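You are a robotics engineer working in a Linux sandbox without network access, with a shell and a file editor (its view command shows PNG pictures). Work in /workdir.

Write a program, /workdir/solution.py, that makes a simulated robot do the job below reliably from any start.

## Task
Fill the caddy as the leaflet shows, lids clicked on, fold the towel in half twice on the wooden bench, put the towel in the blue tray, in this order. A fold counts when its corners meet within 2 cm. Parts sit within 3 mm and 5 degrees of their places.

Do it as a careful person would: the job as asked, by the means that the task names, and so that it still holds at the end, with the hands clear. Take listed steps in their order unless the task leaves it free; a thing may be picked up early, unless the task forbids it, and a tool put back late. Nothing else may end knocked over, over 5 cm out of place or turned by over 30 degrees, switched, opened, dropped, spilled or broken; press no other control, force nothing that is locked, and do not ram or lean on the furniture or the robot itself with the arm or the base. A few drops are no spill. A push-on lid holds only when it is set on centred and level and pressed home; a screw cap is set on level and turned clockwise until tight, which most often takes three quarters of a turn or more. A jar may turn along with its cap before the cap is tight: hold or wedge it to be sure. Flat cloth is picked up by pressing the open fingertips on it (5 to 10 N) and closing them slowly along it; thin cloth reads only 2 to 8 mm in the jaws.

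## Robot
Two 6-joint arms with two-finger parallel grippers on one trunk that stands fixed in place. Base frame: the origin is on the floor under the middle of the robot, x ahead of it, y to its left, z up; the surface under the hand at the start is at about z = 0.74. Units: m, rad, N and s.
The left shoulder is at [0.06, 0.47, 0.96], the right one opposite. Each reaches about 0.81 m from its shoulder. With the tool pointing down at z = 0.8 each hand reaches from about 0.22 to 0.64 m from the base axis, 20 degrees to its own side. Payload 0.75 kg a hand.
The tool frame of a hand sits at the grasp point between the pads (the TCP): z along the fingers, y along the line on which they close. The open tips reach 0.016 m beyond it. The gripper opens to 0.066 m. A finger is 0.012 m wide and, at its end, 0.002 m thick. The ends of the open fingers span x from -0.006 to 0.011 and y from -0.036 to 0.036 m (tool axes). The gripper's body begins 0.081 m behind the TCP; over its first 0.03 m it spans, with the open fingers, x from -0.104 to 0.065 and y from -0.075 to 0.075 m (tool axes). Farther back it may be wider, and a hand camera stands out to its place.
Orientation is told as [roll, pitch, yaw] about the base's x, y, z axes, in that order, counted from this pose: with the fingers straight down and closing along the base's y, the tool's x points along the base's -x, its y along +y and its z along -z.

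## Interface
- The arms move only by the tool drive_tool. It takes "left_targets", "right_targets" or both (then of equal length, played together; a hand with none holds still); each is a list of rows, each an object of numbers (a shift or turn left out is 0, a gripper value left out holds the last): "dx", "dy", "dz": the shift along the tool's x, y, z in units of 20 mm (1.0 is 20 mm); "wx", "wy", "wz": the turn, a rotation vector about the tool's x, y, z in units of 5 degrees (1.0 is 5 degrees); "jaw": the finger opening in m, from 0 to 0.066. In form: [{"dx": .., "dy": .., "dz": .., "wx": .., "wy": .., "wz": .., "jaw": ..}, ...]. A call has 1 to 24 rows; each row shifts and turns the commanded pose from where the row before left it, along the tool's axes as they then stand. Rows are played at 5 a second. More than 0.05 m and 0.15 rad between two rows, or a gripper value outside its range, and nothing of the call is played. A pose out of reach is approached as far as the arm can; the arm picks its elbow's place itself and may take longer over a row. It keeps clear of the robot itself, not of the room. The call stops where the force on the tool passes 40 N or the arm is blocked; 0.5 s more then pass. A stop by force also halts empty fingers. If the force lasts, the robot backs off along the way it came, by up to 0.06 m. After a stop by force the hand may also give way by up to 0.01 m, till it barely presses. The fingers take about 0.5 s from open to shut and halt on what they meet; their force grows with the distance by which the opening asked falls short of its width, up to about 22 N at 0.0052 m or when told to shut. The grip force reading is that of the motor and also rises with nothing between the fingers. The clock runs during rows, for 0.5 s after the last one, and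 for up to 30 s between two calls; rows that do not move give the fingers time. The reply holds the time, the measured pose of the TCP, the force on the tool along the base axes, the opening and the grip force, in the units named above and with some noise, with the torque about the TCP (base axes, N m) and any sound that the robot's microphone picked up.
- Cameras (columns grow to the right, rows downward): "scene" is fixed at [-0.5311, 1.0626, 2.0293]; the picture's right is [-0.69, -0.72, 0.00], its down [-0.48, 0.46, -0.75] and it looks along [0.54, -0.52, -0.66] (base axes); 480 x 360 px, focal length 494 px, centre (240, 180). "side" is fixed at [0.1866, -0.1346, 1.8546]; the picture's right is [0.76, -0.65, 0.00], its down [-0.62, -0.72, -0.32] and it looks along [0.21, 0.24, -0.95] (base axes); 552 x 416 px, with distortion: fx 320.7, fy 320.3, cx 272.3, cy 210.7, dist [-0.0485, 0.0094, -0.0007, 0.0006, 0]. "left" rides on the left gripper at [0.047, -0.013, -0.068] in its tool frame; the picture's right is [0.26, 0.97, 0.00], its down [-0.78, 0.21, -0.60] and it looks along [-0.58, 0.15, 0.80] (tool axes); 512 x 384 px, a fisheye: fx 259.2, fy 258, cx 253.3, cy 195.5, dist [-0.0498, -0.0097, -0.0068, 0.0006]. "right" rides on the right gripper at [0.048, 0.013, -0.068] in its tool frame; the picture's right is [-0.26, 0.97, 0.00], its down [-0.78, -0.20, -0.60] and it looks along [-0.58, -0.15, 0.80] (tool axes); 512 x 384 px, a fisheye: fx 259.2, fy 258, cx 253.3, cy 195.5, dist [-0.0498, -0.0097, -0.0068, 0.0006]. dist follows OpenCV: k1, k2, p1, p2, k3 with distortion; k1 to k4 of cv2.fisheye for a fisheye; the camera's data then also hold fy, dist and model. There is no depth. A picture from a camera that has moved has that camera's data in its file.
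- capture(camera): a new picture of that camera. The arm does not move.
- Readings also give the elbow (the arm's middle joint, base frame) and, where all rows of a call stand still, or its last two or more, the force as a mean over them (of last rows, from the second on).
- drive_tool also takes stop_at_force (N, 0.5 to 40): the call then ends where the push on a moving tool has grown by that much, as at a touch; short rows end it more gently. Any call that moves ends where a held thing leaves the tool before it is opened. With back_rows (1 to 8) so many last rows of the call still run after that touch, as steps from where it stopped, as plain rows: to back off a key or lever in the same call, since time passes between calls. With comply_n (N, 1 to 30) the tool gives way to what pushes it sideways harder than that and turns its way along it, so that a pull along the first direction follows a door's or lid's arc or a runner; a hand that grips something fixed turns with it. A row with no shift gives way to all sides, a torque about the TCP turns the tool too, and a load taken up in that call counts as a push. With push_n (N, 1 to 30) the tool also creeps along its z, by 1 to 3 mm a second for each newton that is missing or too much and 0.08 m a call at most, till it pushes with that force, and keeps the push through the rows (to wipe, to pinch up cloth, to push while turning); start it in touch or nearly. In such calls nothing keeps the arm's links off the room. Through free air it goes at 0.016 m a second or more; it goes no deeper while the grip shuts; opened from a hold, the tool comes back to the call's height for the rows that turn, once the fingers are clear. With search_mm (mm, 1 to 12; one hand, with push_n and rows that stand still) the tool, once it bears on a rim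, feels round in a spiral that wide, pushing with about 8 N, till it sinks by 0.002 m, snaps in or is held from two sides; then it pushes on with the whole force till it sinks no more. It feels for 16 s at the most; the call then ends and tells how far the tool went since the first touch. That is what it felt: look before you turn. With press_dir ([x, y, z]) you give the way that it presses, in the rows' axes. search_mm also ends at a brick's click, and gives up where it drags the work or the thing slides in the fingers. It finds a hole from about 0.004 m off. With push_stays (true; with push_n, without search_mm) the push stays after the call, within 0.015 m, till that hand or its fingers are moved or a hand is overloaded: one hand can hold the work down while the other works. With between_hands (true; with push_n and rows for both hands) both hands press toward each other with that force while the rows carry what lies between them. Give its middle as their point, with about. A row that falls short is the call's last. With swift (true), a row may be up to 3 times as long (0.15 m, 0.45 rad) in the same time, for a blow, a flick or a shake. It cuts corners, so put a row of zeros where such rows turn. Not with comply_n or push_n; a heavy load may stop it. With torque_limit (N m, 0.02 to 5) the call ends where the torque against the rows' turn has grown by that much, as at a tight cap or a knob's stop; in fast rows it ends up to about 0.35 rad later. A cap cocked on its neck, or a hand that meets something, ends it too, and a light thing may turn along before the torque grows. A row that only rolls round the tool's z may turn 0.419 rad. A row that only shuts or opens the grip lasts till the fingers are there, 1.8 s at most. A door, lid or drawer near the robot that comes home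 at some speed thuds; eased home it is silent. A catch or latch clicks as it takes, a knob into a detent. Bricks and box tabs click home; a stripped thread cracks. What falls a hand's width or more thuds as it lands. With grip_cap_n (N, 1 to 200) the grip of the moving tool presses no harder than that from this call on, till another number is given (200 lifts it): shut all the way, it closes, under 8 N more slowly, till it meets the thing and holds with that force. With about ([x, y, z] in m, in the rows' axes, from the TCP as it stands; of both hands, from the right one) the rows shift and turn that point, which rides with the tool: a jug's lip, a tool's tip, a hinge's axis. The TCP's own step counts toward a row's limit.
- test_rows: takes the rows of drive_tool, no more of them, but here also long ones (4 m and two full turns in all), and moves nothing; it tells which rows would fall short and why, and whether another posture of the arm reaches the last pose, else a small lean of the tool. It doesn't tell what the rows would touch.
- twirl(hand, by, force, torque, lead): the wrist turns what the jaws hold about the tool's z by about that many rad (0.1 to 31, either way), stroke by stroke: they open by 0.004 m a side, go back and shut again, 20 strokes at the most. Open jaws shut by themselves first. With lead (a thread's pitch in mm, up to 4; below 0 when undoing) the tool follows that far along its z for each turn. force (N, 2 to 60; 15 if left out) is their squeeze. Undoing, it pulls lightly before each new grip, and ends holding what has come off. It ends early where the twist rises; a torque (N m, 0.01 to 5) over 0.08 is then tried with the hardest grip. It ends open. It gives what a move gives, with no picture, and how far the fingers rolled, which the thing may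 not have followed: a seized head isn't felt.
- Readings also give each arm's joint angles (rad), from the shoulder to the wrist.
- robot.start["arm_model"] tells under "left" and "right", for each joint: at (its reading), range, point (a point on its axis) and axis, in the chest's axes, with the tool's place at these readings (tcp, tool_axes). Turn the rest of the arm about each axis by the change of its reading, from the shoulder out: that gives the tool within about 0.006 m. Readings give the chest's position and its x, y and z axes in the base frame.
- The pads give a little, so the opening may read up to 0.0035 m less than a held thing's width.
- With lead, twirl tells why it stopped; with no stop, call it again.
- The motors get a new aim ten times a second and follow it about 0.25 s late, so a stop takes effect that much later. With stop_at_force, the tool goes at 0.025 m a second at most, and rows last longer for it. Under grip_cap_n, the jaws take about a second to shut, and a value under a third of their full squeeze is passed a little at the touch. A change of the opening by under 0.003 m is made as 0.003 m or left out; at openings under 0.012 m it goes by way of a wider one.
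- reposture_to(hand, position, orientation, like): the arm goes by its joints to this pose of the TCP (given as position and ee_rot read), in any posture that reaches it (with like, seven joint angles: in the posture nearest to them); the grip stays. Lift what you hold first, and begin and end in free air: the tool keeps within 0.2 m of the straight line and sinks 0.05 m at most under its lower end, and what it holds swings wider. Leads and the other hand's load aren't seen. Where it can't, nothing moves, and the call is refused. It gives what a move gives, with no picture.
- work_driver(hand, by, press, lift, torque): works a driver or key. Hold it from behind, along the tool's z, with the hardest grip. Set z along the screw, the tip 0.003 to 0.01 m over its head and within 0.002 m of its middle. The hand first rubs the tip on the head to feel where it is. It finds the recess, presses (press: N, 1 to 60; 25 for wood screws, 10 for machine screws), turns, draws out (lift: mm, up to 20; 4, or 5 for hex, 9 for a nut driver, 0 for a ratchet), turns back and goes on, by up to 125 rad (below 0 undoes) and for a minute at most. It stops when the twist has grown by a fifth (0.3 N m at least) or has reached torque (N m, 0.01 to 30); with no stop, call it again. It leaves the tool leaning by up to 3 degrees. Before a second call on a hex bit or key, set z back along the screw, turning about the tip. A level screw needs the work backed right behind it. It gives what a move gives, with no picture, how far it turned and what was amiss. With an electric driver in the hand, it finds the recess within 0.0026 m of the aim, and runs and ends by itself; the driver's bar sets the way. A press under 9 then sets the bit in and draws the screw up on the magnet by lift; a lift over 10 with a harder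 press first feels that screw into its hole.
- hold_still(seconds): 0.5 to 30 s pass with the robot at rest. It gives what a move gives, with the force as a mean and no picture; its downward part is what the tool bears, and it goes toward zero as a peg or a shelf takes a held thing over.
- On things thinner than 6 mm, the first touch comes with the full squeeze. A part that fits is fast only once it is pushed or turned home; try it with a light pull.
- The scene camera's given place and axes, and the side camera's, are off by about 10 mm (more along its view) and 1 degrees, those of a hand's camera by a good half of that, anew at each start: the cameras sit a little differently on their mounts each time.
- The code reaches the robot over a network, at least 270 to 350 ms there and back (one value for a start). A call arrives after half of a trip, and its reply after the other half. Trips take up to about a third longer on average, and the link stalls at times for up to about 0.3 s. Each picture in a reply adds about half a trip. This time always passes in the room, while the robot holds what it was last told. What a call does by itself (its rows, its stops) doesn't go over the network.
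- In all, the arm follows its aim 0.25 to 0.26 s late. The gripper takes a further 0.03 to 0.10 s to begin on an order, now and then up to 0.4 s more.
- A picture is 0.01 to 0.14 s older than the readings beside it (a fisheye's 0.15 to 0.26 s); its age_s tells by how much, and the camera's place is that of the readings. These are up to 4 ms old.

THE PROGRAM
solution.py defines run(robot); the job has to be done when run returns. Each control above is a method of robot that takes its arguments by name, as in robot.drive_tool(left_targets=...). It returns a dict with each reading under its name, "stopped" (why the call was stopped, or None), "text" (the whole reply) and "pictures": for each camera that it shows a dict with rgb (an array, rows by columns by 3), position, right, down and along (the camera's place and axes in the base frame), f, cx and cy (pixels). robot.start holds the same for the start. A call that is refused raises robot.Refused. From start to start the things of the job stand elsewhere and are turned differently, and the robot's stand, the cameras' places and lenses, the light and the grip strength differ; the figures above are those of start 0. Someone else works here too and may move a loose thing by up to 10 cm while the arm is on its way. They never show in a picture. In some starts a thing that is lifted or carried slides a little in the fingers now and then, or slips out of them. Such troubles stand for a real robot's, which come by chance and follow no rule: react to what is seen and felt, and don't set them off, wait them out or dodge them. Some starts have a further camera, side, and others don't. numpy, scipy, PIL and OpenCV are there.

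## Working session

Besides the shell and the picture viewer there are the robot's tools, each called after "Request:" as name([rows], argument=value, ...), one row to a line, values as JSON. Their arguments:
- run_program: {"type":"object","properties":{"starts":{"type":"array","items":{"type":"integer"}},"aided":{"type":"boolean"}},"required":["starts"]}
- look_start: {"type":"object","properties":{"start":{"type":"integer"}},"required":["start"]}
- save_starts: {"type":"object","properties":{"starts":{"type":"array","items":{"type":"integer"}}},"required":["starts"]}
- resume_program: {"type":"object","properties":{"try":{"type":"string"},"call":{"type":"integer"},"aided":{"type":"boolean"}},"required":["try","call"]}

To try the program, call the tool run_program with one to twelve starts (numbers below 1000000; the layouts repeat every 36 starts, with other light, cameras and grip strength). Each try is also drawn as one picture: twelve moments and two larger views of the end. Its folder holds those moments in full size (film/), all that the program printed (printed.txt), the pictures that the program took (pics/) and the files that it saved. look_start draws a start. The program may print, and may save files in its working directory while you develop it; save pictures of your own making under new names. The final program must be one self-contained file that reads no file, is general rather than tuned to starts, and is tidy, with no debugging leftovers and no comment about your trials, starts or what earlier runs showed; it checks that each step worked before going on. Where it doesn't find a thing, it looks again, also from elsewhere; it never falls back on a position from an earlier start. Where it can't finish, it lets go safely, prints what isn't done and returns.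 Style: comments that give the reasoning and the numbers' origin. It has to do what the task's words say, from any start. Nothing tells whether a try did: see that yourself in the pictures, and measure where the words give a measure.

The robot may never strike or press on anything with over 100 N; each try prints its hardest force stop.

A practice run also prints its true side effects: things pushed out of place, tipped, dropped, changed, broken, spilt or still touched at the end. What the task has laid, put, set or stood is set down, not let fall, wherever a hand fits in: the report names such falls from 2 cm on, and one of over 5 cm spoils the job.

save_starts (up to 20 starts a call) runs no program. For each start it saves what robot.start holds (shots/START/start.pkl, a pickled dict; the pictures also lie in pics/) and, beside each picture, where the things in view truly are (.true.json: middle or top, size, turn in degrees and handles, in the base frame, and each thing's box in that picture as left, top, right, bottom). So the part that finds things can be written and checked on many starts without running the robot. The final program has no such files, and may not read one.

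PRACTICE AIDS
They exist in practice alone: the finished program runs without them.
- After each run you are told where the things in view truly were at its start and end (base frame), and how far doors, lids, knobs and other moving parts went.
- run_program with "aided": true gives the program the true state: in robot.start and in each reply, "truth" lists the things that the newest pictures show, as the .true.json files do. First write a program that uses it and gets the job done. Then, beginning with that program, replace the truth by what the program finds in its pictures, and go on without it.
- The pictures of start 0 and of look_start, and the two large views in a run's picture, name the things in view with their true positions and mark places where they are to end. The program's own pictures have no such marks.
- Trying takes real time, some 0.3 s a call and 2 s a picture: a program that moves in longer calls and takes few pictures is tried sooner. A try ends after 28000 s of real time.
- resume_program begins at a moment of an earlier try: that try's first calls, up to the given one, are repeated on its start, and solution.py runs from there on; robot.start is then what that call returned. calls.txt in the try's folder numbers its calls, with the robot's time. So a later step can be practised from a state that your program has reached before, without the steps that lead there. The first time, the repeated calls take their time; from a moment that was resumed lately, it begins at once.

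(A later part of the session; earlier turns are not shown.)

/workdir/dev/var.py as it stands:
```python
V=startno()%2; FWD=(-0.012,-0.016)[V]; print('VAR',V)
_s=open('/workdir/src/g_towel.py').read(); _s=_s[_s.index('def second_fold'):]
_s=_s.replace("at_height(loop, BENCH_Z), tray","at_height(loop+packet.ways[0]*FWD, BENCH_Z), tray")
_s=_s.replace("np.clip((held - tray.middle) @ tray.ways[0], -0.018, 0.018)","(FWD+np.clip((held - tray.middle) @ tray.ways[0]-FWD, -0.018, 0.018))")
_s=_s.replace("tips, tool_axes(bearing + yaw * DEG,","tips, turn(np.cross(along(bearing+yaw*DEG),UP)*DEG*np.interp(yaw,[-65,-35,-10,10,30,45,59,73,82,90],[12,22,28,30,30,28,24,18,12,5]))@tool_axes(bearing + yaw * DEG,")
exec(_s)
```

Request:
run_program(starts=[1319,1355,1391,1427,1463,1499], aided=true)

```text
start 1319: the program ran to its end; ended at 71 s after 34 calls; force stops 0; side effects: none; picture: runs/078_start1319/film.png
truly, at the start (base frame, m): topping caddy middle [0.336, 0.391, 0.755], turned -115.0 degrees; syrup bottle middle [0.501, 0.315, 0.799], turned 178.0 degrees; oil bottle middle [0.544, 0.429, 0.799], turned 169.0 degrees; sugar shaker middle [0.475, 0.516, 0.772], turned -165.0 degrees; cocoa shaker middle [0.68, 0.481, 0.772], turned 81.0 degrees; bottle lid middle [0.615, 0.454, 0.757], turned 131.0 degrees; bottle lid middle [0.36, 0.568, 0.757], turned 73.0 degrees; shaker lid middle [0.422, 0.59, 0.747], turned -1.0 degrees; shaker lid middle [0.644, 0.375, 0.747], turned -52.0 degrees; towel middle [0.477, 0.063, 0.741], its own corners [[0.305, -0.166, 0.741], [0.622, -0.179, 0.741], [0.642, 0.281, 0.741], [0.326, 0.295, 0.743]], 100% lying open; wooden bench top [0.56, 0.05, 0.74], turned -90.0 degrees; blue tray top [0.415, -0.315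, 0.745], turned -90.0 degrees; blue tray middle [0.415, -0.315, 0.755], turned -90.0 degrees
truly, at the end (base frame, m): topping caddy middle [0.336, 0.391, 0.755], turned -115.0 degrees; syrup bottle middle [0.501, 0.315, 0.799], turned 178.0 degrees; oil bottle middle [0.544, 0.429, 0.799], turned 169.0 degrees; sugar shaker middle [0.475, 0.516, 0.772], turned -165.0 degrees; cocoa shaker middle [0.68, 0.481, 0.772], turned 81.0 degrees; bottle lid middle [0.615, 0.454, 0.757], turned 131.0 degrees; bottle lid middle [0.36, 0.568, 0.757], turned 73.0 degrees; shaker lid middle [0.422, 0.59, 0.747], turned -1.0 degrees; shaker lid middle [0.644, 0.375, 0.747], turned -52.0 degrees; towel middle [0.395, 0.048, 0.742], its own corners [[0.454, -0.192, 0.742], [0.468, -0.185, 0.741], [0.471, 0.269, 0.743], [0.471, 0.268, 0.741]], 53% lying open; wooden bench top [0.56, 0.05, 0.74], turned -90.0 degrees; blue tray top [0.415, -0.315, 0.745], turned -90.0 degrees; blue tray middle [0.415, -0.315, 0.755], turned -90.0 degrees; topping set leaflet middle [0.711, 0.046, 0.873], turned -70.0 degrees

start 1355: the program ran to its end; ended at 75 s after 35 calls; force stops 0; side effects: none; picture: runs/078_start1355/film.png
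truly, at the start (base frame, m): topping caddy middle [0.337, 0.391, 0.755], turned -115.0 degrees; syrup bottle middle [0.501, 0.315, 0.799], turned 178.0 degrees; oil bottle middle [0.544, 0.429, 0.799], turned 169.0 degrees; sugar shaker middle [0.476, 0.516, 0.772], turned -165.0 degrees; cocoa shaker middle [0.68, 0.481, 0.772], turned 81.0 degrees; bottle lid middle [0.615, 0.453, 0.757], turned 131.0 degrees; bottle lid middle [0.361, 0.568, 0.757], turned 73.0 degrees; shaker lid middle [0.422, 0.59, 0.747], turned -1.0 degrees; shaker lid middle [0.645, 0.374, 0.747], turned -52.0 degrees; towel middle [0.477, 0.062, 0.741], its own corners [[0.305, -0.166, 0.741], [0.622, -0.179, 0.741], [0.642, 0.281, 0.741], [0.327, 0.295, 0.743]], 100% lying open; wooden bench top [0.56, 0.05, 0.74], turned -90.0 degrees; blue tray top [0.415, -0.315, 0.745], turned -90.0 degrees; blue tray middle [0.415, -0.315, 0.755], turned -90.0 degrees; topping set leaflet middle [0.76, 0.036, 0.873], turned -79.0 degrees
truly, at the end (base frame, m): topping caddy middle [0.337, 0.391, 0.755], turned -115.0 degrees; syrup bottle middle [0.501, 0.315, 0.799], turned 178.0 degrees; oil bottle middle [0.544, 0.429, 0.799], turned 169.0 degrees; sugar shaker middle [0.476, 0.516, 0.772], turned -165.0 degrees; cocoa shaker middle [0.68, 0.481, 0.772], turned 81.0 degrees; bottle lid middle [0.615, 0.453, 0.757], turned 131.0 degrees; bottle lid middle [0.361, 0.568, 0.757], turned 73.0 degrees; shaker lid middle [0.422, 0.59, 0.747], turned -1.0 degrees; shaker lid middle [0.645, 0.374, 0.747], turned -52.0 degrees; towel middle [0.396, 0.046, 0.742], its own corners [[0.458, -0.193, 0.741], [0.472, -0.185, 0.741], [0.468, 0.271, 0.743], [0.471, 0.268, 0.741]], 53% lying open; wooden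 bench top [0.56, 0.05, 0.74], turned -90.0 degrees; blue tray top [0.415, -0.315, 0.745], turned -90.0 degrees; blue tray middle [0.415, -0.315, 0.755], turned -90.0 degrees; topping set leaflet middle [0.67, 0.065, 0.873], turned -66.0 degrees

start 1391: the program ran to its end; ended at 71 s after 34 calls; force stops 0; side effects: none; picture: runs/078_start1391/film.png
truly, at the start (base frame, m): topping caddy middle [0.336, 0.391, 0.755], turned -115.0 degrees; syrup bottle middle [0.501, 0.315, 0.799], turned 178.0 degrees; oil bottle middle [0.544, 0.429, 0.799], turned 169.0 degrees; sugar shaker middle [0.475, 0.516, 0.772], turned -165.0 degrees; cocoa shaker middle [0.68, 0.481, 0.772], turned 81.0 degrees; bottle lid middle [0.615, 0.454, 0.757], turned 131.0 degrees; bottle lid middle [0.36, 0.568, 0.757], turned 73.0 degrees; shaker lid middle [0.422, 0.59, 0.747], turned -1.0 degrees; shaker lid middle [0.644, 0.375, 0.747], turned -52.0 degrees; towel middle [0.477, 0.063, 0.741], its own corners [[0.305, -0.166, 0.741], [0.622, -0.179, 0.741], [0.642, 0.281, 0.741], [0.326, 0.295, 0.743]], 100% lying open; wooden bench top [0.56, 0.05, 0.74], turned -90.0 degrees; blue tray top [0.415, -0.315, 0.745], turned -90.0 degrees; blue tray middle [0.415, -0.315, 0.755], turned -90.0 degrees; topping set leaflet middle [0.76, 0.037, 0.873], turned -79.0 degrees
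truly, at the end (base frame, m): topping caddy middle [0.336, 0.391, 0.755], turned -115.0 degrees; syrup bottle middle [0.501, 0.315, 0.799], turned 178.0 degrees; oil bottle middle [0.544, 0.429, 0.799], turned 169.0 degrees; sugar shaker middle [0.475, 0.516, 0.772], turned -165.0 degrees; cocoa shaker middle [0.68, 0.481, 0.772], turned 81.0 degrees; bottle lid middle [0.615, 0.454, 0.757], turned 131.0 degrees; bottle lid middle [0.36, 0.568, 0.757], turned 73.0 degrees; shaker lid middle [0.422, 0.59, 0.747], turned -1.0 degrees; shaker lid middle [0.644, 0.375, 0.747], turned -52.0 degrees; towel middle [0.394, 0.046, 0.742], its own corners [[0.454, -0.193, 0.741], [0.465, -0.187, 0.741], [0.47, 0.268, 0.743], [0.47, 0.267, 0.741]], 52% lying open; wooden bench top [0.56, 0.05, 0.74], turned -90.0 degrees; blue tray top [0.415, -0.315, 0.745], turned -90.0 degrees; blue tray middle [0.415, -0.315, 0.755], turned -90.0 degrees; topping set leaflet middle [0.707, 0.047, 0.873], turned -69.0 degrees

start 1427: the program ran to its end; ended at 82 s after 35 calls; force stops 0; side effects: none; picture: runs/078_start1427/film.png
truly, at the start (base frame, m): topping caddy middle [0.337, 0.391, 0.755], turned -115.0 degrees; syrup bottle middle [0.501, 0.315, 0.799], turned 178.0 degrees; oil bottle middle [0.544, 0.429, 0.799], turned 169.0 degrees; sugar shaker middle [0.476, 0.516, 0.772], turned -165.0 degrees; cocoa shaker middle [0.68, 0.481, 0.772], turned 81.0 degrees; bottle lid middle [0.615, 0.453, 0.757], turned 131.0 degrees; bottle lid middle [0.361, 0.568, 0.757], turned 73.0 degrees; shaker lid middle [0.422, 0.59, 0.747], turned -1.0 degrees; shaker lid middle [0.645, 0.374, 0.747], turned -52.0 degrees; towel middle [0.477, 0.062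, 0.741], its own corners [[0.305, -0.166, 0.741], [0.622, -0.179, 0.741], [0.642, 0.281, 0.741], [0.327, 0.295, 0.743]], 100% lying open; wooden bench top [0.56, 0.05, 0.74], turned -90.0 degrees; blue tray top [0.415, -0.315, 0.745], turned -90.0 degrees; blue tray middle [0.415, -0.315, 0.755], turned -90.0 degrees; topping set leaflet middle [0.76, 0.036, 0.873], turned -79.0 degrees
truly, at the end (base frame, m): topping caddy middle [0.337, 0.391, 0.755], turned -115.0 degrees; syrup bottle middle [0.501, 0.315, 0.799], turned 178.0 degrees; oil bottle middle [0.544, 0.429, 0.799], turned 169.0 degrees; sugar shaker middle [0.476, 0.516, 0.772], turned -165.0 degrees; cocoa shaker middle [0.68, 0.481, 0.772], turned 81.0 degrees; bottle lid middle [0.615, 0.453, 0.757], turned 131.0 degrees; bottle lid middle [0.361, 0.568, 0.757], turned 73.0 degrees; shaker lid middle [0.422, 0.59, 0.747], turned -1.0 degrees; shaker lid middle [0.645, 0.374, 0.747], turned -52.0 degrees; towel middle [0.4, 0.043, 0.742], its own corners [[0.459, -0.197, 0.742], [0.472, -0.19, 0.741], [0.475, 0.265, 0.743], [0.477, 0.264, 0.741]], 53% lying open; wooden bench top [0.56, 0.05, 0.74], turned -90.0 degrees; blue tray top [0.415, -0.315, 0.745], turned -90.0 degrees; blue tray middle [0.415, -0.315, 0.755], turned -90.0 degrees; topping set leaflet middle [0.701, 0.051, 0.873], turned -69.0 degrees

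start 1463: the program ran to its end; ended at 78 s after 35 calls; force stops 0; side effects: none; picture: runs/078_start1463/film.png
truly, at the start (base frame, m): topping caddy middle [0.337, 0.391, 0.755], turned -115.0 degrees; syrup bottle middle [0.501, 0.315, 0.799], turned 178.0 degrees; oil bottle middle [0.544, 0.429, 0.799], turned 169.0 degrees; sugar shaker middle [0.476, 0.516, 0.772], turned -165.0 degrees; cocoa shaker middle [0.68, 0.481, 0.772], turned 81.0 degrees; bottle lid middle [0.615, 0.453, 0.757], turned 131.0 degrees; bottle lid middle [0.361, 0.568, 0.757], turned 73.0 degrees; shaker lid middle [0.422, 0.59, 0.747], turned -1.0 degrees; shaker lid middle [0.645, 0.374, 0.747], turned -52.0 degrees; towel middle [0.477, 0.062, 0.741], its own corners [[0.305, -0.166, 0.741], [0.622, -0.179, 0.741], [0.642, 0.281, 0.741], [0.327, 0.295, 0.743]], 100% lying open; wooden bench top [0.56, 0.05, 0.74], turned -90.0 degrees; blue tray top [0.415, -0.315, 0.745], turned -90.0 degrees; blue tray middle [0.415, -0.315, 0.755], turned -90.0 degrees
truly, at the end (base frame, m): topping caddy middle [0.337, 0.391, 0.755], turned -115.0 degrees; syrup bottle middle [0.501, 0.315, 0.799], turned 178.0 degrees; oil bottle middle [0.544, 0.429, 0.799], turned 169.0 degrees; sugar shaker middle [0.476, 0.516, 0.772], turned -165.0 degrees; cocoa shaker middle [0.68, 0.481, 0.772], turned 81.0 degrees; bottle lid middle [0.615, 0.453, 0.757], turned 131.0 degrees; bottle lid middle [0.361, 0.568, 0.757], turned 73.0 degrees; shaker lid middle [0.422, 0.59, 0.747], turned -1.0 degrees; shaker lid middle [0.645, 0.374, 0.747], turned -52.0 degrees; towel middle [0.394, 0.048, 0.742], its own corners [[0.456, -0.192, 0.742], [0.473, -0.184, 0.741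], [0.465, 0.274, 0.743], [0.466, 0.268, 0.741]], 53% lying open; wooden bench top [0.56, 0.05, 0.74], turned -90.0 degrees; blue tray top [0.415, -0.315, 0.745], turned -90.0 degrees; blue tray middle [0.415, -0.315, 0.755], turned -90.0 degrees; topping set leaflet middle [0.643, 0.082, 0.873], turned -65.0 degrees

start 1499: the program ran to its end; ended at 86 s after 35 calls; force stops 0; side effects: none; picture: runs/078_start1499/film.png
truly, at the start (base frame, m): topping caddy middle [0.336, 0.391, 0.755], turned -115.0 degrees; syrup bottle middle [0.501, 0.315, 0.799], turned 178.0 degrees; oil bottle middle [0.544, 0.429, 0.799], turned 169.0 degrees; sugar shaker middle [0.475, 0.516, 0.772], turned -165.0 degrees; cocoa shaker middle [0.68, 0.481, 0.772], turned 81.0 degrees; bottle lid middle [0.615, 0.454, 0.757], turned 131.0 degrees; bottle lid middle [0.36, 0.568, 0.757], turned 73.0 degrees; shaker lid middle [0.422, 0.59, 0.747], turned -1.0 degrees; shaker lid middle [0.644, 0.375, 0.747], turned -52.0 degrees; towel middle [0.477, 0.063, 0.741], its own corners [[0.305, -0.166, 0.741], [0.622, -0.179, 0.741], [0.642, 0.281, 0.741], [0.326, 0.295, 0.743]], 100% lying open; wooden bench top [0.56, 0.05, 0.74], turned -90.0 degrees; blue tray top [0.415, -0.315, 0.745], turned -90.0 degrees; blue tray middle [0.415, -0.315, 0.755], turned -90.0 degrees
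truly, at the end (base frame, m): topping caddy middle [0.336, 0.391, 0.755], turned -115.0 degrees; syrup bottle middle [0.501, 0.315, 0.799], turned 178.0 degrees; oil bottle middle [0.544, 0.429, 0.799], turned 169.0 degrees; sugar shaker middle [0.475, 0.516, 0.772], turned -165.0 degrees; cocoa shaker middle [0.68, 0.481, 0.772], turned 81.0 degrees; bottle lid middle [0.615, 0.454, 0.757], turned 131.0 degrees; bottle lid middle [0.36, 0.568, 0.757], turned 73.0 degrees; shaker lid middle [0.422, 0.59, 0.747], turned -1.0 degrees; shaker lid middle [0.644, 0.375, 0.747], turned -52.0 degrees; towel middle [0.393, 0.05, 0.743], its own corners [[0.455, -0.188, 0.742], [0.473, -0.178, 0.741], [0.413, 0.253, 0.741], [0.4, 0.248, 0.743]], 50% lying open; wooden bench top [0.56, 0.05, 0.74], turned -90.0 degrees; blue tray top [0.415, -0.315, 0.745], turned -90.0 degrees; blue tray middle [0.415, -0.315, 0.755], turned -90.0 degrees; topping set leaflet middle [0.629, 0.089, 0.873], turned -65.0 degrees
```

```bash
cd /workdir; for d in runs/078_*; do echo $d $(grep -E "VAR|LF|STOP" $d/out.txt | tr '\n' ' '); grep "fold 1" $d/out.txt | sed -E 's/ open .*//'; done
```

```text
runs/078_start1319 VAR 0 [(-0.06, -0.008, 0.022, 0.003)] LF pinched ([0.755, 0.037, 0.873], -78.0) LF leg ([0.721, 0.045, 0.873], -72.0) LF end ([0.711, 0.046, 0.873], -70.0)
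[31] fold 1 corners [[455, -193, 742], [469, -186, 741], [472, 269, 743], [471, 268, 741]] top 0.773
runs/078_start1355 VAR 1 [(-0.06, -0.008, 0.022, 0.0015)] LF pinched ([0.755, 0.037, 0.873], -78.0) LF leg ([0.714, 0.048, 0.873], -71.0) LF end ([0.67, 0.065, 0.873], -66.0)
[32] fold 1 corners [[459, -191, 741], [474, -184, 741], [469, 273, 743], [472, 270, 741]] top 0.771
runs/078_start1391 VAR 2 [(-0.06, -0.008, 0.012, 0.003)] LF pinched ([0.754, 0.037, 0.873], -78.0) LF leg ([0.721, 0.045, 0.873], -72.0) LF end ([0.707, 0.047, 0.873], -69.0)
[31] fold 1 corners [[454, -193, 741], [465, -187, 741], [471, 268, 743], [471, 267, 741]] top 0.774
runs/078_start1427 VAR 3 [(-0.06, -0.008, 0.012, 0.0015)] LF pinched ([0.754, 0.037, 0.873], -78.0) LF leg ([0.717, 0.047, 0.873], -71.0) LF end ([0.701, 0.051, 0.873], -69.0)
[32] fold 1 corners [[459, -197, 742], [472, -190, 741], [475, 265, 743], [477, 264, 741]] top 0.772
runs/078_start1463 VAR 4 [(-0.045, -0.006, 0.022, 0.002)] LF pinched ([0.756, 0.037, 0.873], -78.0) LF leg ([0.726, 0.044, 0.873], -73.0) LF end ([0.643, 0.082, 0.873], -65.0)
[32] fold 1 corners [[456, -193, 742], [473, -184, 741], [466, 273, 744], [466, 268, 741]] top 0.775
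runs/078_start1499 VAR 5 [(-0.06, -0.008, 0.035, 0.002)] LF pinched ([0.755, 0.037, 0.873], -78.0) LF leg ([0.711, 0.051, 0.873], -71.0) LF end ([0.629, 0.089, 0.873], -65.0)
[32] fold 1 corners [[456, -189, 742], [474, -179, 741], [413, 252, 741], [400, 248, 743]] top 0.772
```

```bash
cd /workdir && : > dev/var.py && ls src dev && wc -l src/*.py && cat src/g_towel.py
```

```text
dev:
__pycache__
ac.py
addviews.py
aid.py
build.py
c1.py
c2.py
cache
cal_0.pkl
cal_108.pkl
cal_36.pkl
cal_72.pkl
cam.py
cams005.pkl
cams_start.pkl
cl.py
cs.py
dl.py
e1.py
e2.py
e3.py
ed.py
en.pkl
en.py
ep.py
f1.py
f2.py
fake.py
fe.py
fit0.py
g1.py
g2.py
g3.py
g4.py
g_pinned.py
h1.py
h2.py
h_caddy_old.py
hv.py
in1.py
in2.py
k1.py
k2.py
k3.pkl
k3.py
k4.py
kin.py
lay.py
lf.py
lib0.py
lv.py
m1.py
o.sh
o0
o1
p1.py
paints.pkl
pk.py
plot.py
pn.py
pp.py
ps.sh
q1.py
q10.py
q11.py
q12.py
q13.py
q14.py
q15.py
q16.py
q17.py
q18.py
q2.py
q20.py
q21.py
q22.py
q23.py
q24.py
q25.py
q3.py
q4.py
q5.py
q6.py
q7.py
q8.py
q9.py
queue.json
rel.py
replay.py
res.py
rl.py
rp.py
sc.py
sc2.pkl
sc2.py
sheet.py
sol_all.py
sol_flip.py
sol_lf.py
sol_mid.py
sol_one.py
sol_parts.py
sol_peel.py
sol_pin.py
sol_probe.py
sol_probe2.py
sol_rel.py
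sol_stat.py
sol_towel.py
sol_tr.py
sol_tw.py
src_v1
src_v2
src_v3
src_v4
src_v5
src_v6
st.py
sw.py
t1.py
t2.py
t3.py
t4.py
t5.py
tint.pkl
tint.py
tr.py
tr2.py
tv.py
tv2.py
v1.py
v2.py
v3.py
var.py
w1.py
w2.py
w3.py
w4.py
wv.py
wv2.py
x.py

src:
a_base.py
b_calib.py
c_shapes.py
d_find.py
e_clothsee.py
f_cloth.py
g_towel.py
h_caddy.py
i_run.py
   515 src/a_base.py
   107 src/b_calib.py
   261 src/c_shapes.py
    70 src/d_find.py
   128 src/e_clothsee.py
    68 src/f_cloth.py
   290 src/g_towel.py
   511 src/h_caddy.py
    37 src/i_run.py
  1987 total


# ---------------------------------------------------------------- folding the towel

TRIES = 3
PACKET = np.array([0.16, 0.225])    # the towel folded twice; the second fold's loop takes up some length
INSET = {'left': 0.032, 'right': 0.026}     # from a hand to the towel's end; the left one keeps off the caddy
OFF_MIDDLE = 0.014      # the folded towel is taken so much nearer its crease, where its layers lie closer together
TO_CORNER = np.array([0.136, 0.031])    # from the tips to the corner that trails from them (the pleat takes 24 mm)
# The right fingertips' way for the second fold, counted from its end: towards the hem, along the crease and up
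# (mm), then the hand's turn, its lean to the hem and its slope (degrees). It stays within half the crease's length
# of the crease's middle, so the lying half is never tugged. It swings out over the hem, so the corners trail and
# aren't tucked under, and it rises by no more than 45 degrees, as the two layers part once they hang free.
# The hand turns and slopes as the crease does, or the cloth would have to wrinkle to make up the difference.
SWING = [(62, -338, 132, -65, 0, 12), (114, -285, 139, -35, 0, 22), (140, -230, 137, -10, 0, 28),
         (151, -178, 124, 10, 5, 30), (145, -121, 105, 30, 10, 30), (128, -77, 84, 45, 15, 28), (97, -43, 65, 59, 20, 24)]
# Two stops on its last stretch: the pose, where the trailing corner lies then in a fold that comes out true
# (mm from the lying corner, as measured), and what share of a miss along each side the hand makes up for.
SWING_STOPS = [((60, -18, 45, 73, 22, 18), (53, -57), (0.0, 0.35)), ((28, -4, 32, 82, 25, 12), (28, -24), (0.9, 0.9))]


def find_towel_and_tray(rig):
    """The spread towel lies in the middle of the bench and the tray on its right, give or take 0.15 m."""
    for shift in ((0, 0, 0), (0.03, 0.06, 0.05), (0, -0.05, 0.08)):
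        views = survey(rig, shift)
        towel = find_patch(views, cloth_evidence, Patch(rig.bench + [-0.08, 0, 0.002], 0, TOWEL), 0.14, 15 * DEG)
        tray = find_patch(views[1::2], tray_evidence,
                          Patch(at_height(rig.bench - [0.14, 0.365, 0], TRAY_RIM), 0, TRAY), 0.16, 30 * DEG)
        if towel and tray:
            return towel, tray
    raise Trouble(f"the {'tray' if towel else 'towel'} is nowhere to be seen")


def find_from_above(rig, what, evidence, guess, slack):
    """Finds a patch with the right hand's camera, from ever higher up. Returns it and the view."""
    right = rig.right
    for height, wider in ((0.93, 0.0), (1.0, 0.06), (1.07, 0.12)):
        # From beside its near half, the camera sees it between and behind the fingers.
        rig.move(right, holding(right, at_height(guess.middle - AHEAD * 0.05, height), TOOL_DOWN), jaw=OPEN, rest=2)
        rig.robot.tag=what  #D
        view = rig.look(right)
        patch = find_patch([view], evidence, guess, slack + wider, (12 + 150 * wider) * DEG)
        if patch:
            return patch, view
    raise Trouble(f'the {what} is nowhere to be seen')


def crease_axes(arm, bearing):
    """The fingers close along the towel's short side; the left hand leans away from the caddy beside it."""
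    return tool_axes(bearing - 90 * DEG, 15 * DEG if arm.side > 0 else 0.0, bearing + 90 * DEG)


def pinch_midline(rig, towel):
    """Takes the towel halfway along both short sides. Returns the two points, or None."""
    ahead, across = towel.ways
    points = {arm: towel.middle + across * arm.side * (TOWEL[1] / 2 - INSET[arm.name]) for arm in rig.arms}
    axes = {arm: crease_axes(arm, towel.bearing) for arm in rig.arms}
    width = 0.040   # the pleat is then deep enough to hold
    # From high up a hand sees both long edges; from low down it sees to the millimetre where it is on the checks.
    # The hands turn by way of straight ahead, as the other way round ends at the wrist's stop.
    rig.play({arm: arm.path(*(holding(arm, at_height(points[arm], 0.97), facing)
                              for facing in (TOOL_DOWN, tool_axes(towel.bearing - 90 * DEG))), rest=2)
              for arm in rig.arms})
    rig.robot.tag='high'  #D
    high = {arm: rig.look(arm) for arm in rig.arms}
    there = find_patch(list(high.values()), cloth_evidence, towel, 0.06, 3 * DEG)
    if there is None or np.linalg.norm(there.middle - towel.middle) > 0.025:     # it has been moved
        return None
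    middles = {arm: halfway(high[arm], points[arm], ahead, TOWEL[0]) for arm in rig.arms}
    if all(middle is None for middle in middles.values()):
        return None
    points = {arm: either(middles[arm], points[arm]) for arm in rig.arms}
    rig.play({arm: arm.path(holding(arm, at_height(points[arm], 0.815), axes[arm]), jaw=width, rest=2)
              for arm in rig.arms})
    rig.robot.tag='low'  #D
    for arm in rig.arms:
        low, outward, inset = rig.look(arm), across * arm.side, INSET[arm.name]
        point = either(same_spot(high[arm], points[arm], low), points[arm])
        points[arm] = point + outward * (either(cloth_end(low, point, outward, inset, 0.02), inset) - inset)
    taken = pinch(rig, rig.arms, lambda arm, height, _: tips_at(at_height(points[arm], BENCH_Z + height), axes[arm]),
                  width, 9.0)
    return points if taken else None


def crease_place(towel, tray, caddy):
    """The middle of the first fold: level with the tray, no nearer than the hands can lean, and with
    room for a finger between the towel's ends and the tray and the caddy, as far as these leave any."""
    right = tray.grid(0.01)[..., 1].max() + 0.03 + TOWEL[1] / 2
    left = surfaces([caddy])[:, 1].min() - 0.02 - TOWEL[1] / 2
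    y = np.clip(towel.middle[1], right, left) if right < left else max(0.4 * left + 0.6 * right, right - 0.012)
    return np.array([np.clip(tray.middle[0] - 0.078, 0.31, 0.375), y, BENCH_Z])


def first_fold(rig, caddy):
    """Lifts the towel by its midline, so that the halves hang together, and lays it down with the crease nearest.

    Both hands keep their hold. Returns where their tips are and the tray.
    """
    for _ in range(TRIES):
        towel, tray = find_towel_and_tray(rig)
        log_towel(rig,'start')  #D
        points = pinch_midline(rig, towel)
        if points:
            break
        rig.play({arm: arm.path(holding(arm, at_height(arm.goal[0], 0.97), TOOL_DOWN)) for arm in rig.arms})
    else:
        raise Trouble('the towel cannot be picked up')
    half = np.linalg.norm(points[rig.left] - points[rig.right]) / 2 - 0.002     # a little slack
    ends = {arm: crease_place(towel, tray, caddy) + LEFT * arm.side * half for arm in rig.arms}

    def pose(arm, back, height, lean=0.0):
        # The left hand, which lets go first, leans so that its pleat falls away from the cloth.
        lean *= DEG if arm is rig.left else 0
        return holding(arm, ends[arm] + [back, 0, height], turn(-LEFT * lean) @ crease_axes(arm, 0.0))

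    # It hangs 0.14 m from the tips.
    carry_cloth(rig, {arm: arm.path(holding(arm, at_height(points[arm], 0.905), crease_axes(arm, towel.bearing)),
                                    step=0.015, rest=0) for arm in rig.arms})
    carry_cloth(rig, {arm: arm.path(pose(arm, 0.20, 0.17), step=0.015, rest=6) for arm in rig.arms})
    # The hem first meets the bench at a shallow angle, so that both layers trail the same way;
    # then the hands sink no faster than they draw, which keeps the cloth from piling up.
    paths = {}
    for arm in rig.arms:
        stops = [arm.goal, pose(arm, 0.11, 0.115), pose(arm, 0.05, 0.045, 10), pose(arm, 0, 0.012, 25)]
        rows = [row for a, b, count in zip(stops, stops[1:], (8, 11, 5)) for row in between(a, b, count, 0.0)]
        paths[arm] = rows + rows[-1:] * 5
    carry_cloth(rig, paths)
    log_towel(rig,'fold 1')  #D
    return ends, tray


def draw_aside(rig, ends, tray):
    """Draws the folded towel along until the right hand can reach its left end, where the left hand then lets go.

    The right end rises clear of the tray. Returns where the left hand held it.
    """
    left, right = rig.arms
    span = np.linalg.norm(ends[left] - ends[right])
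    # The second fold comes half a span from the left hand, and wants room for a tilted hand beside the tray.
    y = min(ends[left][1], tray.grid(0.01)[..., 1].max() + 0.08 + span / 2, 0.085)
    count = max(8, int((ends[left][1] - y) / 0.012))
    paths = {left: [], right: []}
    for share in np.arange(1, count + 1) / count:
        point, height = ends[left] + LEFT * (y - ends[left][1]) * share, 0.012 + 0.098 * min(1, 2 * share)
        apart = math.sqrt(span ** 2 - height ** 2) - 0.11 * height      # the crease sags, so it spans less
        paths[left].append((*holding(left, point + UP * 0.012, left.goal[1]), 0.0))
        paths[right].append((*holding(right, point + [0, -apart, height], crease_axes(right, 0.0)), 0.0))
    carry_cloth(rig, paths)
    release_cloth(rig, [left])
    return point


def watch_corner(rig, held):
    """Puts the left hand where it sees the hem and leaves room for the right one.

    Returns the lying half's outer corner and the bearing of its short side.
    """
    left = rig.left
    rig.move(left, holding(left, held + [0.03, 0.07, 0.16], tool_axes(-45 * DEG)), jaw=OPEN, rest=0)
    # From over the corner, with the fingers shut, neither they nor the right hand hide the hem.
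    for offset, slack in (((0.14, 0.12, 0.18), 0.05), ((0.11, 0.14, 0.24), 0.12)):
        rig.move(left, holding(left, held + offset, tool_axes(-25 * DEG, 20 * DEG, -90 * DEG)), jaw=0.0, rest=2)
        rig.robot.tag='static'  #D
        view = rig.look(left)
        corner = cloth_corner(view, held + [TO_CORNER[0], 0.02, 0], 0.0, slack)
        if corner is not None:
            near, far = (cloth_end(view, corner - LEFT * back, AHEAD, 0.0, 0.045) for back in (0.02, 0.13))
            bearing = 0.0 if near is None or far is None else math.atan2(far - near, 0.11)
            return either(cloth_corner(view, corner, bearing, 0.01), corner), bearing
    raise Trouble("the towel's corner is nowhere to be seen")


def second_fold(rig, held):
    """The right hand, which still has the crease, brings its end over onto the other, watched by the left one.

    Returns the folded towel and whether its corners were seen to meet.
    """
    left, right = rig.arms
    corner, bearing = watch_corner(rig, held)
    C=log_towel(rig,'drawn'); print('seen static',((corner-C[2:].mean(0))[:2]*1000).round(),'bearing %.1f'%(bearing/DEG))  #D
    ways = about_z(bearing).T[:2]
    lying = Patch(corner - PACKET / 2 @ ways, bearing, PACKET)

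    def pose(ahead, across, height, yaw, lean, slope):
        tips = at_height(corner + (np.array([ahead, across]) / 1000 - TO_CORNER + shift) @ ways, BENCH_Z + height / 1000)
        yaw = bearing + yaw * DEG
        return holding(right, tips, turn(np.cross(along(yaw), UP) * slope * DEG) @ tool_axes(yaw, lean * DEG, yaw - 90 * DEG))

    def swing(*stops, step=0.012):
        for stop in stops:      # with a halt at each, in which the cloth comes to rest
            carry_cloth(rig, {right: right.path(pose(*stop), step=step, rest=2)})

    stops = SWING
    for attempt in range(TRIES):
        shift = np.zeros(2)
        for stop, expected, share in SWING_STOPS:
            swing(*stops, stop)
            stops, expected = [], np.array(expected) / 1000
            C=log_towel(rig,'p4' if share[0]==0 else 'p5')  #D
            # The top half turns by twice the angle by which the fold is still askew.
            seen = cloth_corner(rig.look(left), corner + expected @ ways, bearing - stop[0] / 200, 0.06, lying)
            miss = None if seen is None else ways @ (seen - corner) - expected
            if miss is not None:
                # Drawn towards the robot, the corner also swings to the left, by 0.6 of that.
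                made_up = miss * share
                shift += np.clip([-made_up[0], -made_up[1] - 0.6 * made_up[0]], (-0.015, -0.008), (0.015, 0.025))
            print('seen',seen is not None and (((seen-C[:2].mean(0))[:2]*1000).round(),(miss*1000).round()),(shift*1000).round())  #D
        # Cloth cannot be pushed back, and a wrinkle in the hem drops out only when it is lifted again.
        true = miss is not None and abs(miss[0]) < 0.028 and -0.035 < miss[1] + 0.6 * miss[0] < 0.018
        if true or attempt == TRIES - 1:
            break
        stops = SWING[:1:-1] + SWING[1:]
    # The tips stay high until they are there, or they would drag the lying half along.
    for height in (28, 15):
        swing((0, 0, height, 90, 25, 5), step=0.008)
        log_towel(rig,'p6' if height==28 else 'p7'); show(rig,right)  #D
    release_cloth(rig, [right], way=unit(UP + 0.15 * ways[0]))     # cloth that hangs on a finger isn't drawn back then
    rig.robot.tag='laid'  #D
    outer = cloth_corner(rig.look(left), corner, bearing, 0.04)
    print('seen outer',outer is not None and ((outer-corner)[:2]*1000).round(),true)  #D
    rig.move(left, (np.array([0.36, 0.30, 1.0]), TOOL_DOWN), jaw=OPEN)
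    return lying, true and outer is not None and np.linalg.norm(outer - corner) < 0.02


def scoop_loop(rig, packet, point, tray, width):
    """Takes the folded towel by the loop of its second fold, which holds all four layers together.

    The hand is tilted, so that the lower tip gets under the loop. It takes no more than the loop, as the upper
    tip would otherwise gather more of the top layers than the lower one of the bottom, and shift the corners.
    Returns the point held and the tilt, or None.
    """
    right, gap, depth = rig.right, 0.010, 0.87 * width - 0.014      # the lower tip goes from gap outside to depth inside
    ahead, across = packet.ways
    # At the rim's height the lower finger stands out by 14 mm, and 1 mm more for each degree of tilt.
    room = (point - tray.middle) @ tray.ways[1] - TRAY[1] / 2 - gap - 0.008
    tilt = np.clip((room - 0.014) / 0.001, 0, 30) * DEG
    axes = right.leaned(point + across * depth + UP * TIP, tool_axes(packet.bearing, tilt, packet.bearing + 90 * DEG), ahead)

    def pose(_, height, jaw):   # the lower tip slides along the bench while the upper one comes down
        lower = point + across * (depth - (gap + depth) * jaw / width) + UP * height
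        return tips_at(lower + axes[:, 1] * jaw / 2, axes)

    rig.move(right, pose(right, 0.06, width), pose(right, 0.03, width), step=0.02, jaw=width, rest=2)
    rig.robot.tag='hover'  #D
    end = cloth_end(rig.look(right), point + UP * 0.008, -across, 0.0, 0.025)   # it bulges 8 mm over the bench
    print('scoop room %.3f %.0f'%(room,tilt/DEG),end)  #D
    if end is None:
        return None
    point = point - across * end
    return (point + across * depth, tilt) if pinch(rig, [right], pose, width, 2.0) else None


def put_in_tray(rig, packet, tray):
    """Draws the towel over the tray's rim by its last fold. Hanging free, its layers would fan out."""
    right = rig.right
    for width in (0.036, 0.040, 0.045, 0.052):
        tray, _ = find_from_above(rig, 'tray', tray_evidence, tray, 0.11)
        packet, view = find_from_above(rig, 'folded towel', cloth_evidence, packet, 0.05)
        if width==0.036: log_towel(rig,'fold 2')  #D
        across = packet.ways[1]
        loop, open_end = (packet.middle + way * either(cloth_end(view, at_height(packet.middle, BENCH_Z + height), way,
                                                                 PACKET[1] / 2), PACKET[1] / 2)
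                          for way, height in ((-across, 0.018), (across, 0.003)))
        taken = scoop_loop(rig, packet, at_height(loop - packet.ways[0] * OFF_MIDDLE, BENCH_Z), tray, width)
        if taken:
            break
    else:
        raise Trouble('the folded towel cannot be picked up')
    held, tilt = taken
    print('four jaw',right.opening)  #D
    line = tray.middle + tray.ways[0] * np.clip((held - tray.middle) @ tray.ways[0], -0.018 - OFF_MIDDLE, 0.018 - OFF_MIDDLE)

    def tips(point, z, bearing=tray.bearing, tilt=tilt):
        return holding(right, at_height(point, z), tool_axes(bearing, tilt, bearing + 90 * DEG))

    # The open end has to drop in clear of the left wall, which is 0.103 m from the middle. Its last corner
    # lags by up to 0.02 m, as the towel is drawn out and a little askew.
    end = 0.103 - 0.022 - (open_end - held) @ across
    carry_cloth(rig, {right: right.path(tips(held - across * 0.015, 0.79, packet.bearing),
                                        tips(held - across * 0.06, 0.84, packet.bearing),
                                        tips(line + tray.ways[1] * 0.02, 0.84),
                                        tips(line + tray.ways[1] * end, TRAY_FLOOR + 0.04), step=0.012)})
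    log_towel(rig,'across')  #D
    # The towel is a little longer than the tray is wide, so the loop is set down inside the right wall.
    rig.move(right, tips(line - tray.ways[1] * 0.078, TRAY_FLOOR + 0.022, tilt=5 * DEG), step=0.008)
    release_cloth(rig, [right], 0.02)
    tray, view = find_from_above(rig, 'tray', tray_or_cloth_evidence, tray, 0.02)
    log_towel(rig,'in tray')  #D
    if not lies_in(view, tray):
        raise Trouble("the towel doesn't lie wholly in the tray")
```

```bash
cd /workdir && cat src/f_cloth.py && cat src/i_run.py && cat dev/sol_lf.py && cat dev/sol_tw.py && cat dev/fe.py && cat dev/build.py
```

```text
# ---------------------------------------------------------------- handling cloth

AHEAD, LEFT = np.eye(3)[:2]


def tips_at(point, axes):
    """The pose that has the fingertips at this point."""
    return point - axes[:, 2] * TIP, axes


def holding(arm, tips, axes):
    """The pose that has the fingertips at this point, leaned as little as the arm's reach allows."""
    return tips_at(tips, arm.leaned(tips + UP * TIP, axes))


def holds_cloth(*arms):
    return all(arm.opening > 0.0008 for arm in arms)    # a layer reads 1 mm


def carry_cloth(rig, paths):
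    if not rig.play(paths):
        raise Trouble('an arm was stopped while it carried the towel')
    if not holds_cloth(*paths):
        raise Trouble('the towel slipped out of the fingers')


def release_cloth(rig, arms, opening=0.024, way=None):
    """Opens a little, so that the fingers don't spread the cloth, and draws them out along their length or that way."""
    rig.grip(arms, [opening] * 3)
    rig.play({arm: arm.path((arm.goal[0] + either(way, -arm.goal[1][:, 2]) * 0.06, None), step=0.012, rest=0)
              for arm in arms})


def pinch(rig, arms, pose, width, push):
    """Presses the open fingertips down with so many newtons and shuts them slowly.

    pose(arm, height, jaw) is the hand's pose with the tips that far over the bench and that far apart.
    True if every hand has cloth after a short lift; else they let go.
    """
    def sink(height, step):
        return {arm: arm.path(pose(arm, height, width), step=step, jaw=width) for arm in arms}

    def row(arm, jaw, force):
        return *pose(arm, ground[arm], jaw), jaw, force

    ground = dict.fromkeys(arms, 0.0)
    if (rig.play(sink(0.02, 0.015)) and rig.play(sink(0.016, 0.01))
            and rig.play({arm: rows[:-1] + [row(arm, width, max(3.0, push / 2))] * 2 for arm, rows in sink(0, 0.005).items()},
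                         free=False)):
        # The cloth's thickness and the height's error are now in the reading: push on from there.
        ground = {arm: arm.position[2] - arm.goal[0][2] for arm in arms}
        rig.play({arm: [row(arm, width, push)] for arm in arms}, free=False)
        if len(arms)==1: rig.robot.tag='touch'; rig.look(arms[0]); show(rig,arms[0],'touch')  #D
        jaws = [*np.arange(width - 0.0035, 0, -0.0035), 0, 0, 0]    # smaller steps than 3 mm are left out
        for _ in range(3):      # cloth that shifts between the pads can stop the call
            if rig.play({arm: [row(arm, jaw, push) for jaw in jaws] for arm in arms}, free=False):
                break
            jaws = [jaw for jaw in jaws if jaw < max(arm.opening for arm in arms)] + [0]
        if len(arms)==1: rig.robot.tag='shut'; rig.look(arms[0]); show(rig,arms[0],'shut')  #D
        rig.play({arm: [row(arm, 0, push / 2)] + arm.path(pose(arm, ground[arm] + 0.02, 0), step=0.007) for arm in arms})
        print('pinched',[arm.opening for arm in arms])  #D
        if holds_cloth(*arms):
            return True
        rig.play({arm: arm.path(pose(arm, 0.008, 0), step=0.01) for arm in arms})
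    release_cloth(rig, arms)
    return False


# ---------------------------------------------------------------- the job

def let_go(rig, filler):
    """Sets down what the hands hold and takes them up, clear of the work."""
    try:
        if filler.item:
            filler.put_down()
        arms = [arm for arm in rig.arms if arm.jaw < 0.001 and not filler.item]     # shut on the towel
        if arms:
            rig.play({arm: arm.path(holding(arm, at_height(arm.goal[0], BENCH_Z + 0.035), arm.goal[1]), step=0.012)
                      for arm in arms}, free=False)
            release_cloth(rig, arms)
        rig.play({arm: arm.path(holding(arm, at_height(arm.goal[0], max(arm.goal[0][2], 0.95)), arm.goal[1]), step=0.015)
                  for arm in rig.arms})
    except (Trouble, rig.robot.Refused) as trouble:
        print(f'The hands could not be cleared: {trouble}.')


def run(robot):
    rig = Rig(robot)
    filler = Filler(rig)
    undone = ['filling the caddy', 'the first fold', 'the second fold', 'putting the towel in the tray']
    try:
        filler.fill()
        undone.pop(0)
        ends, tray = first_fold(rig, filler.caddy)
        undone.pop(0)
        packet, corners_meet = second_fold(rig, draw_aside(rig, ends, tray))
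        undone.pop(0)
        put_in_tray(rig, packet, tray)
        print('Done: the caddy is filled and the folded towel lies in the tray.' if corners_meet else
              "The caddy is filled and the towel is in the tray, but the second fold's corners were not seen to meet.")
    except (Trouble, robot.Refused) as trouble:
        print(f"Stopped, as {trouble}. Not done: {', '.join(undone)}.")
        let_go(rig, filler)
exec(open('/workdir/dev/x.py').read())
K=startno()//36%12
_s=open('/workdir/src/g_towel.py').read(); _s=_s[_s.index('def first_fold'):_s.index('def draw_aside')]
exec(_s.replace("    # It hangs 0.14 m from the tips.\n","    points=free(rig,points,towel)\n"))
def lf(rig,tag):
    log_towel(rig,tag); T=[t for e in rig.robot.log[-3:] for t in e['reply'].get('truth') or [] if 'leaflet' in t['name']]
    print('LF',tag,T and (T[-1]['centre'],T[-1]['yaw']))
def free(rig,points,towel):
    # (dx, dy, z, step) legs
    legs=[[(-.06,-.008,.022,.003)],[(-.06,-.008,.022,.0015)],[(-.06,-.008,.012,.003)],[(-.06,-.008,.012,.0015)],[(-.045,-.006,.022,.002)],[(-.06,-.008,.035,.002)]][K%6]
    print('VAR',K,legs); lf(rig,'pinched')
    for dx,dy,z,step in legs:
        carry_cloth(rig,{a:a.path(holding(a,at_height(points[a]+[dx,dy,0],BENCH_Z+z),crease_axes(a,towel.bearing)),step=step,rest=2) for a in rig.arms})
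        lf(rig,'leg')
    return {a:points[a]+[dx,dy,0] for a in rig.arms}
def run(robot):
    sp=Spy(robot)
    try:
        rig=Rig(sp); t=sp.thing('topping caddy')
        caddy=Caddy(at_height(t[0]['centre'],.74),about_z((t[0]['yaw']+90)*DEG))
        try: first_fold(rig,caddy); lf(rig,'end'); release_cloth(rig,rig.arms)
        except Trouble as e: print('STOP',e); lf(rig,'trouble')
    finally: sp.save()
exec(open('/workdir/dev/x.py').read())
def run(robot):
    sp=Spy(robot)
    try:
        exec(open('/workdir/dev/var.py').read(),globals())
        rig=Rig(sp); t=sp.thing('topping caddy')
        caddy=Caddy(at_height(t[0]['centre'],.74),about_z((t[0]['yaw']+90)*DEG))
        try:
            ends,tray=first_fold(rig,caddy)
            packet,true=second_fold(rig,draw_aside(rig,ends,tray))
            put_in_tray(rig,packet,tray); print('DONE',true,sp.last['t'])
        except Trouble as e: print('STOP',e); log_towel(rig,'trouble')
    finally: sp.save()
import sys,glob,numpy as np
exec(open('/workdir/dev/x.py').read())
from fake import Fake
seen=set(); R=[]
for d in sorted(glob.glob('/workdir/runs/07[3-7]*')+glob.glob('/workdir/runs/066*'))[::-1]:
    s=int(d.split('start')[-1])
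    if s%36 in seen and s%36 not in (25,27) or s==220: continue
    seen.add(s%36); F=Fake(d.split('/')[-1]); rig=Rig(F)
    views=survey(rig); towel=find_patch(views, cloth_evidence, Patch(rig.bench + [-0.08, 0, 0.002], 0, TOWEL), 0.14, 15 * DEG)
    o=[]
    for off in (0.008,0.014,0.02):
        pts=Patch(towel.middle+towel.ways[0]*(TOWEL[0]/2+off),towel.bearing,(0.008,TOWEL[1]-0.02)).grid(0.002)
        v=np.clip(sum(w.at(pts,cloth_evidence(w)) for w in views),-1,1).mean(0); o.append('%3d'%(2*(v>0).sum()))
    T=[t for r in [F.L['start']]+[e['reply'] for e in F.L['log'][:12]] for t in r.get('truth') or []]
    l=[t for t in T if 'leaflet' in t['name']]; c=np.array([t for t in T if t['name']=='towel'][0]['own_corners'])[1:3,:2]; gap=None
    if l:
        l=l[0]; w=along((l['yaw']+90)*DEG)[:2]; P=[np.array(l['centre'][:2])-0.0965*w+k*0.21*np.array([-w[1],w[0]]) for k in(-1,1)]
        n=unit(np.array([(c[1]-c[0])[1],-(c[1]-c[0])[0]])); gap=[int(1000*(p-c[0])@n) for p in P]
    R.append((min(gap or [999]),s%36,s,gap,o))
for r in sorted(R): print(*r[1:])
import glob,re,sys
s=''.join(open(f).read() for f in sorted(glob.glob('/workdir/src/[a-z]_*.py')))
s=''.join(l for l in s.splitlines(True) if not l.rstrip().endswith('#D'))
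compile(s,'solution.py','exec'); open(sys.argv[1] if len(sys.argv)>1 else '/workdir/solution.py','w').write(s); print(len(s.splitlines()),'lines; longest',max(map(len,s.splitlines())))
```

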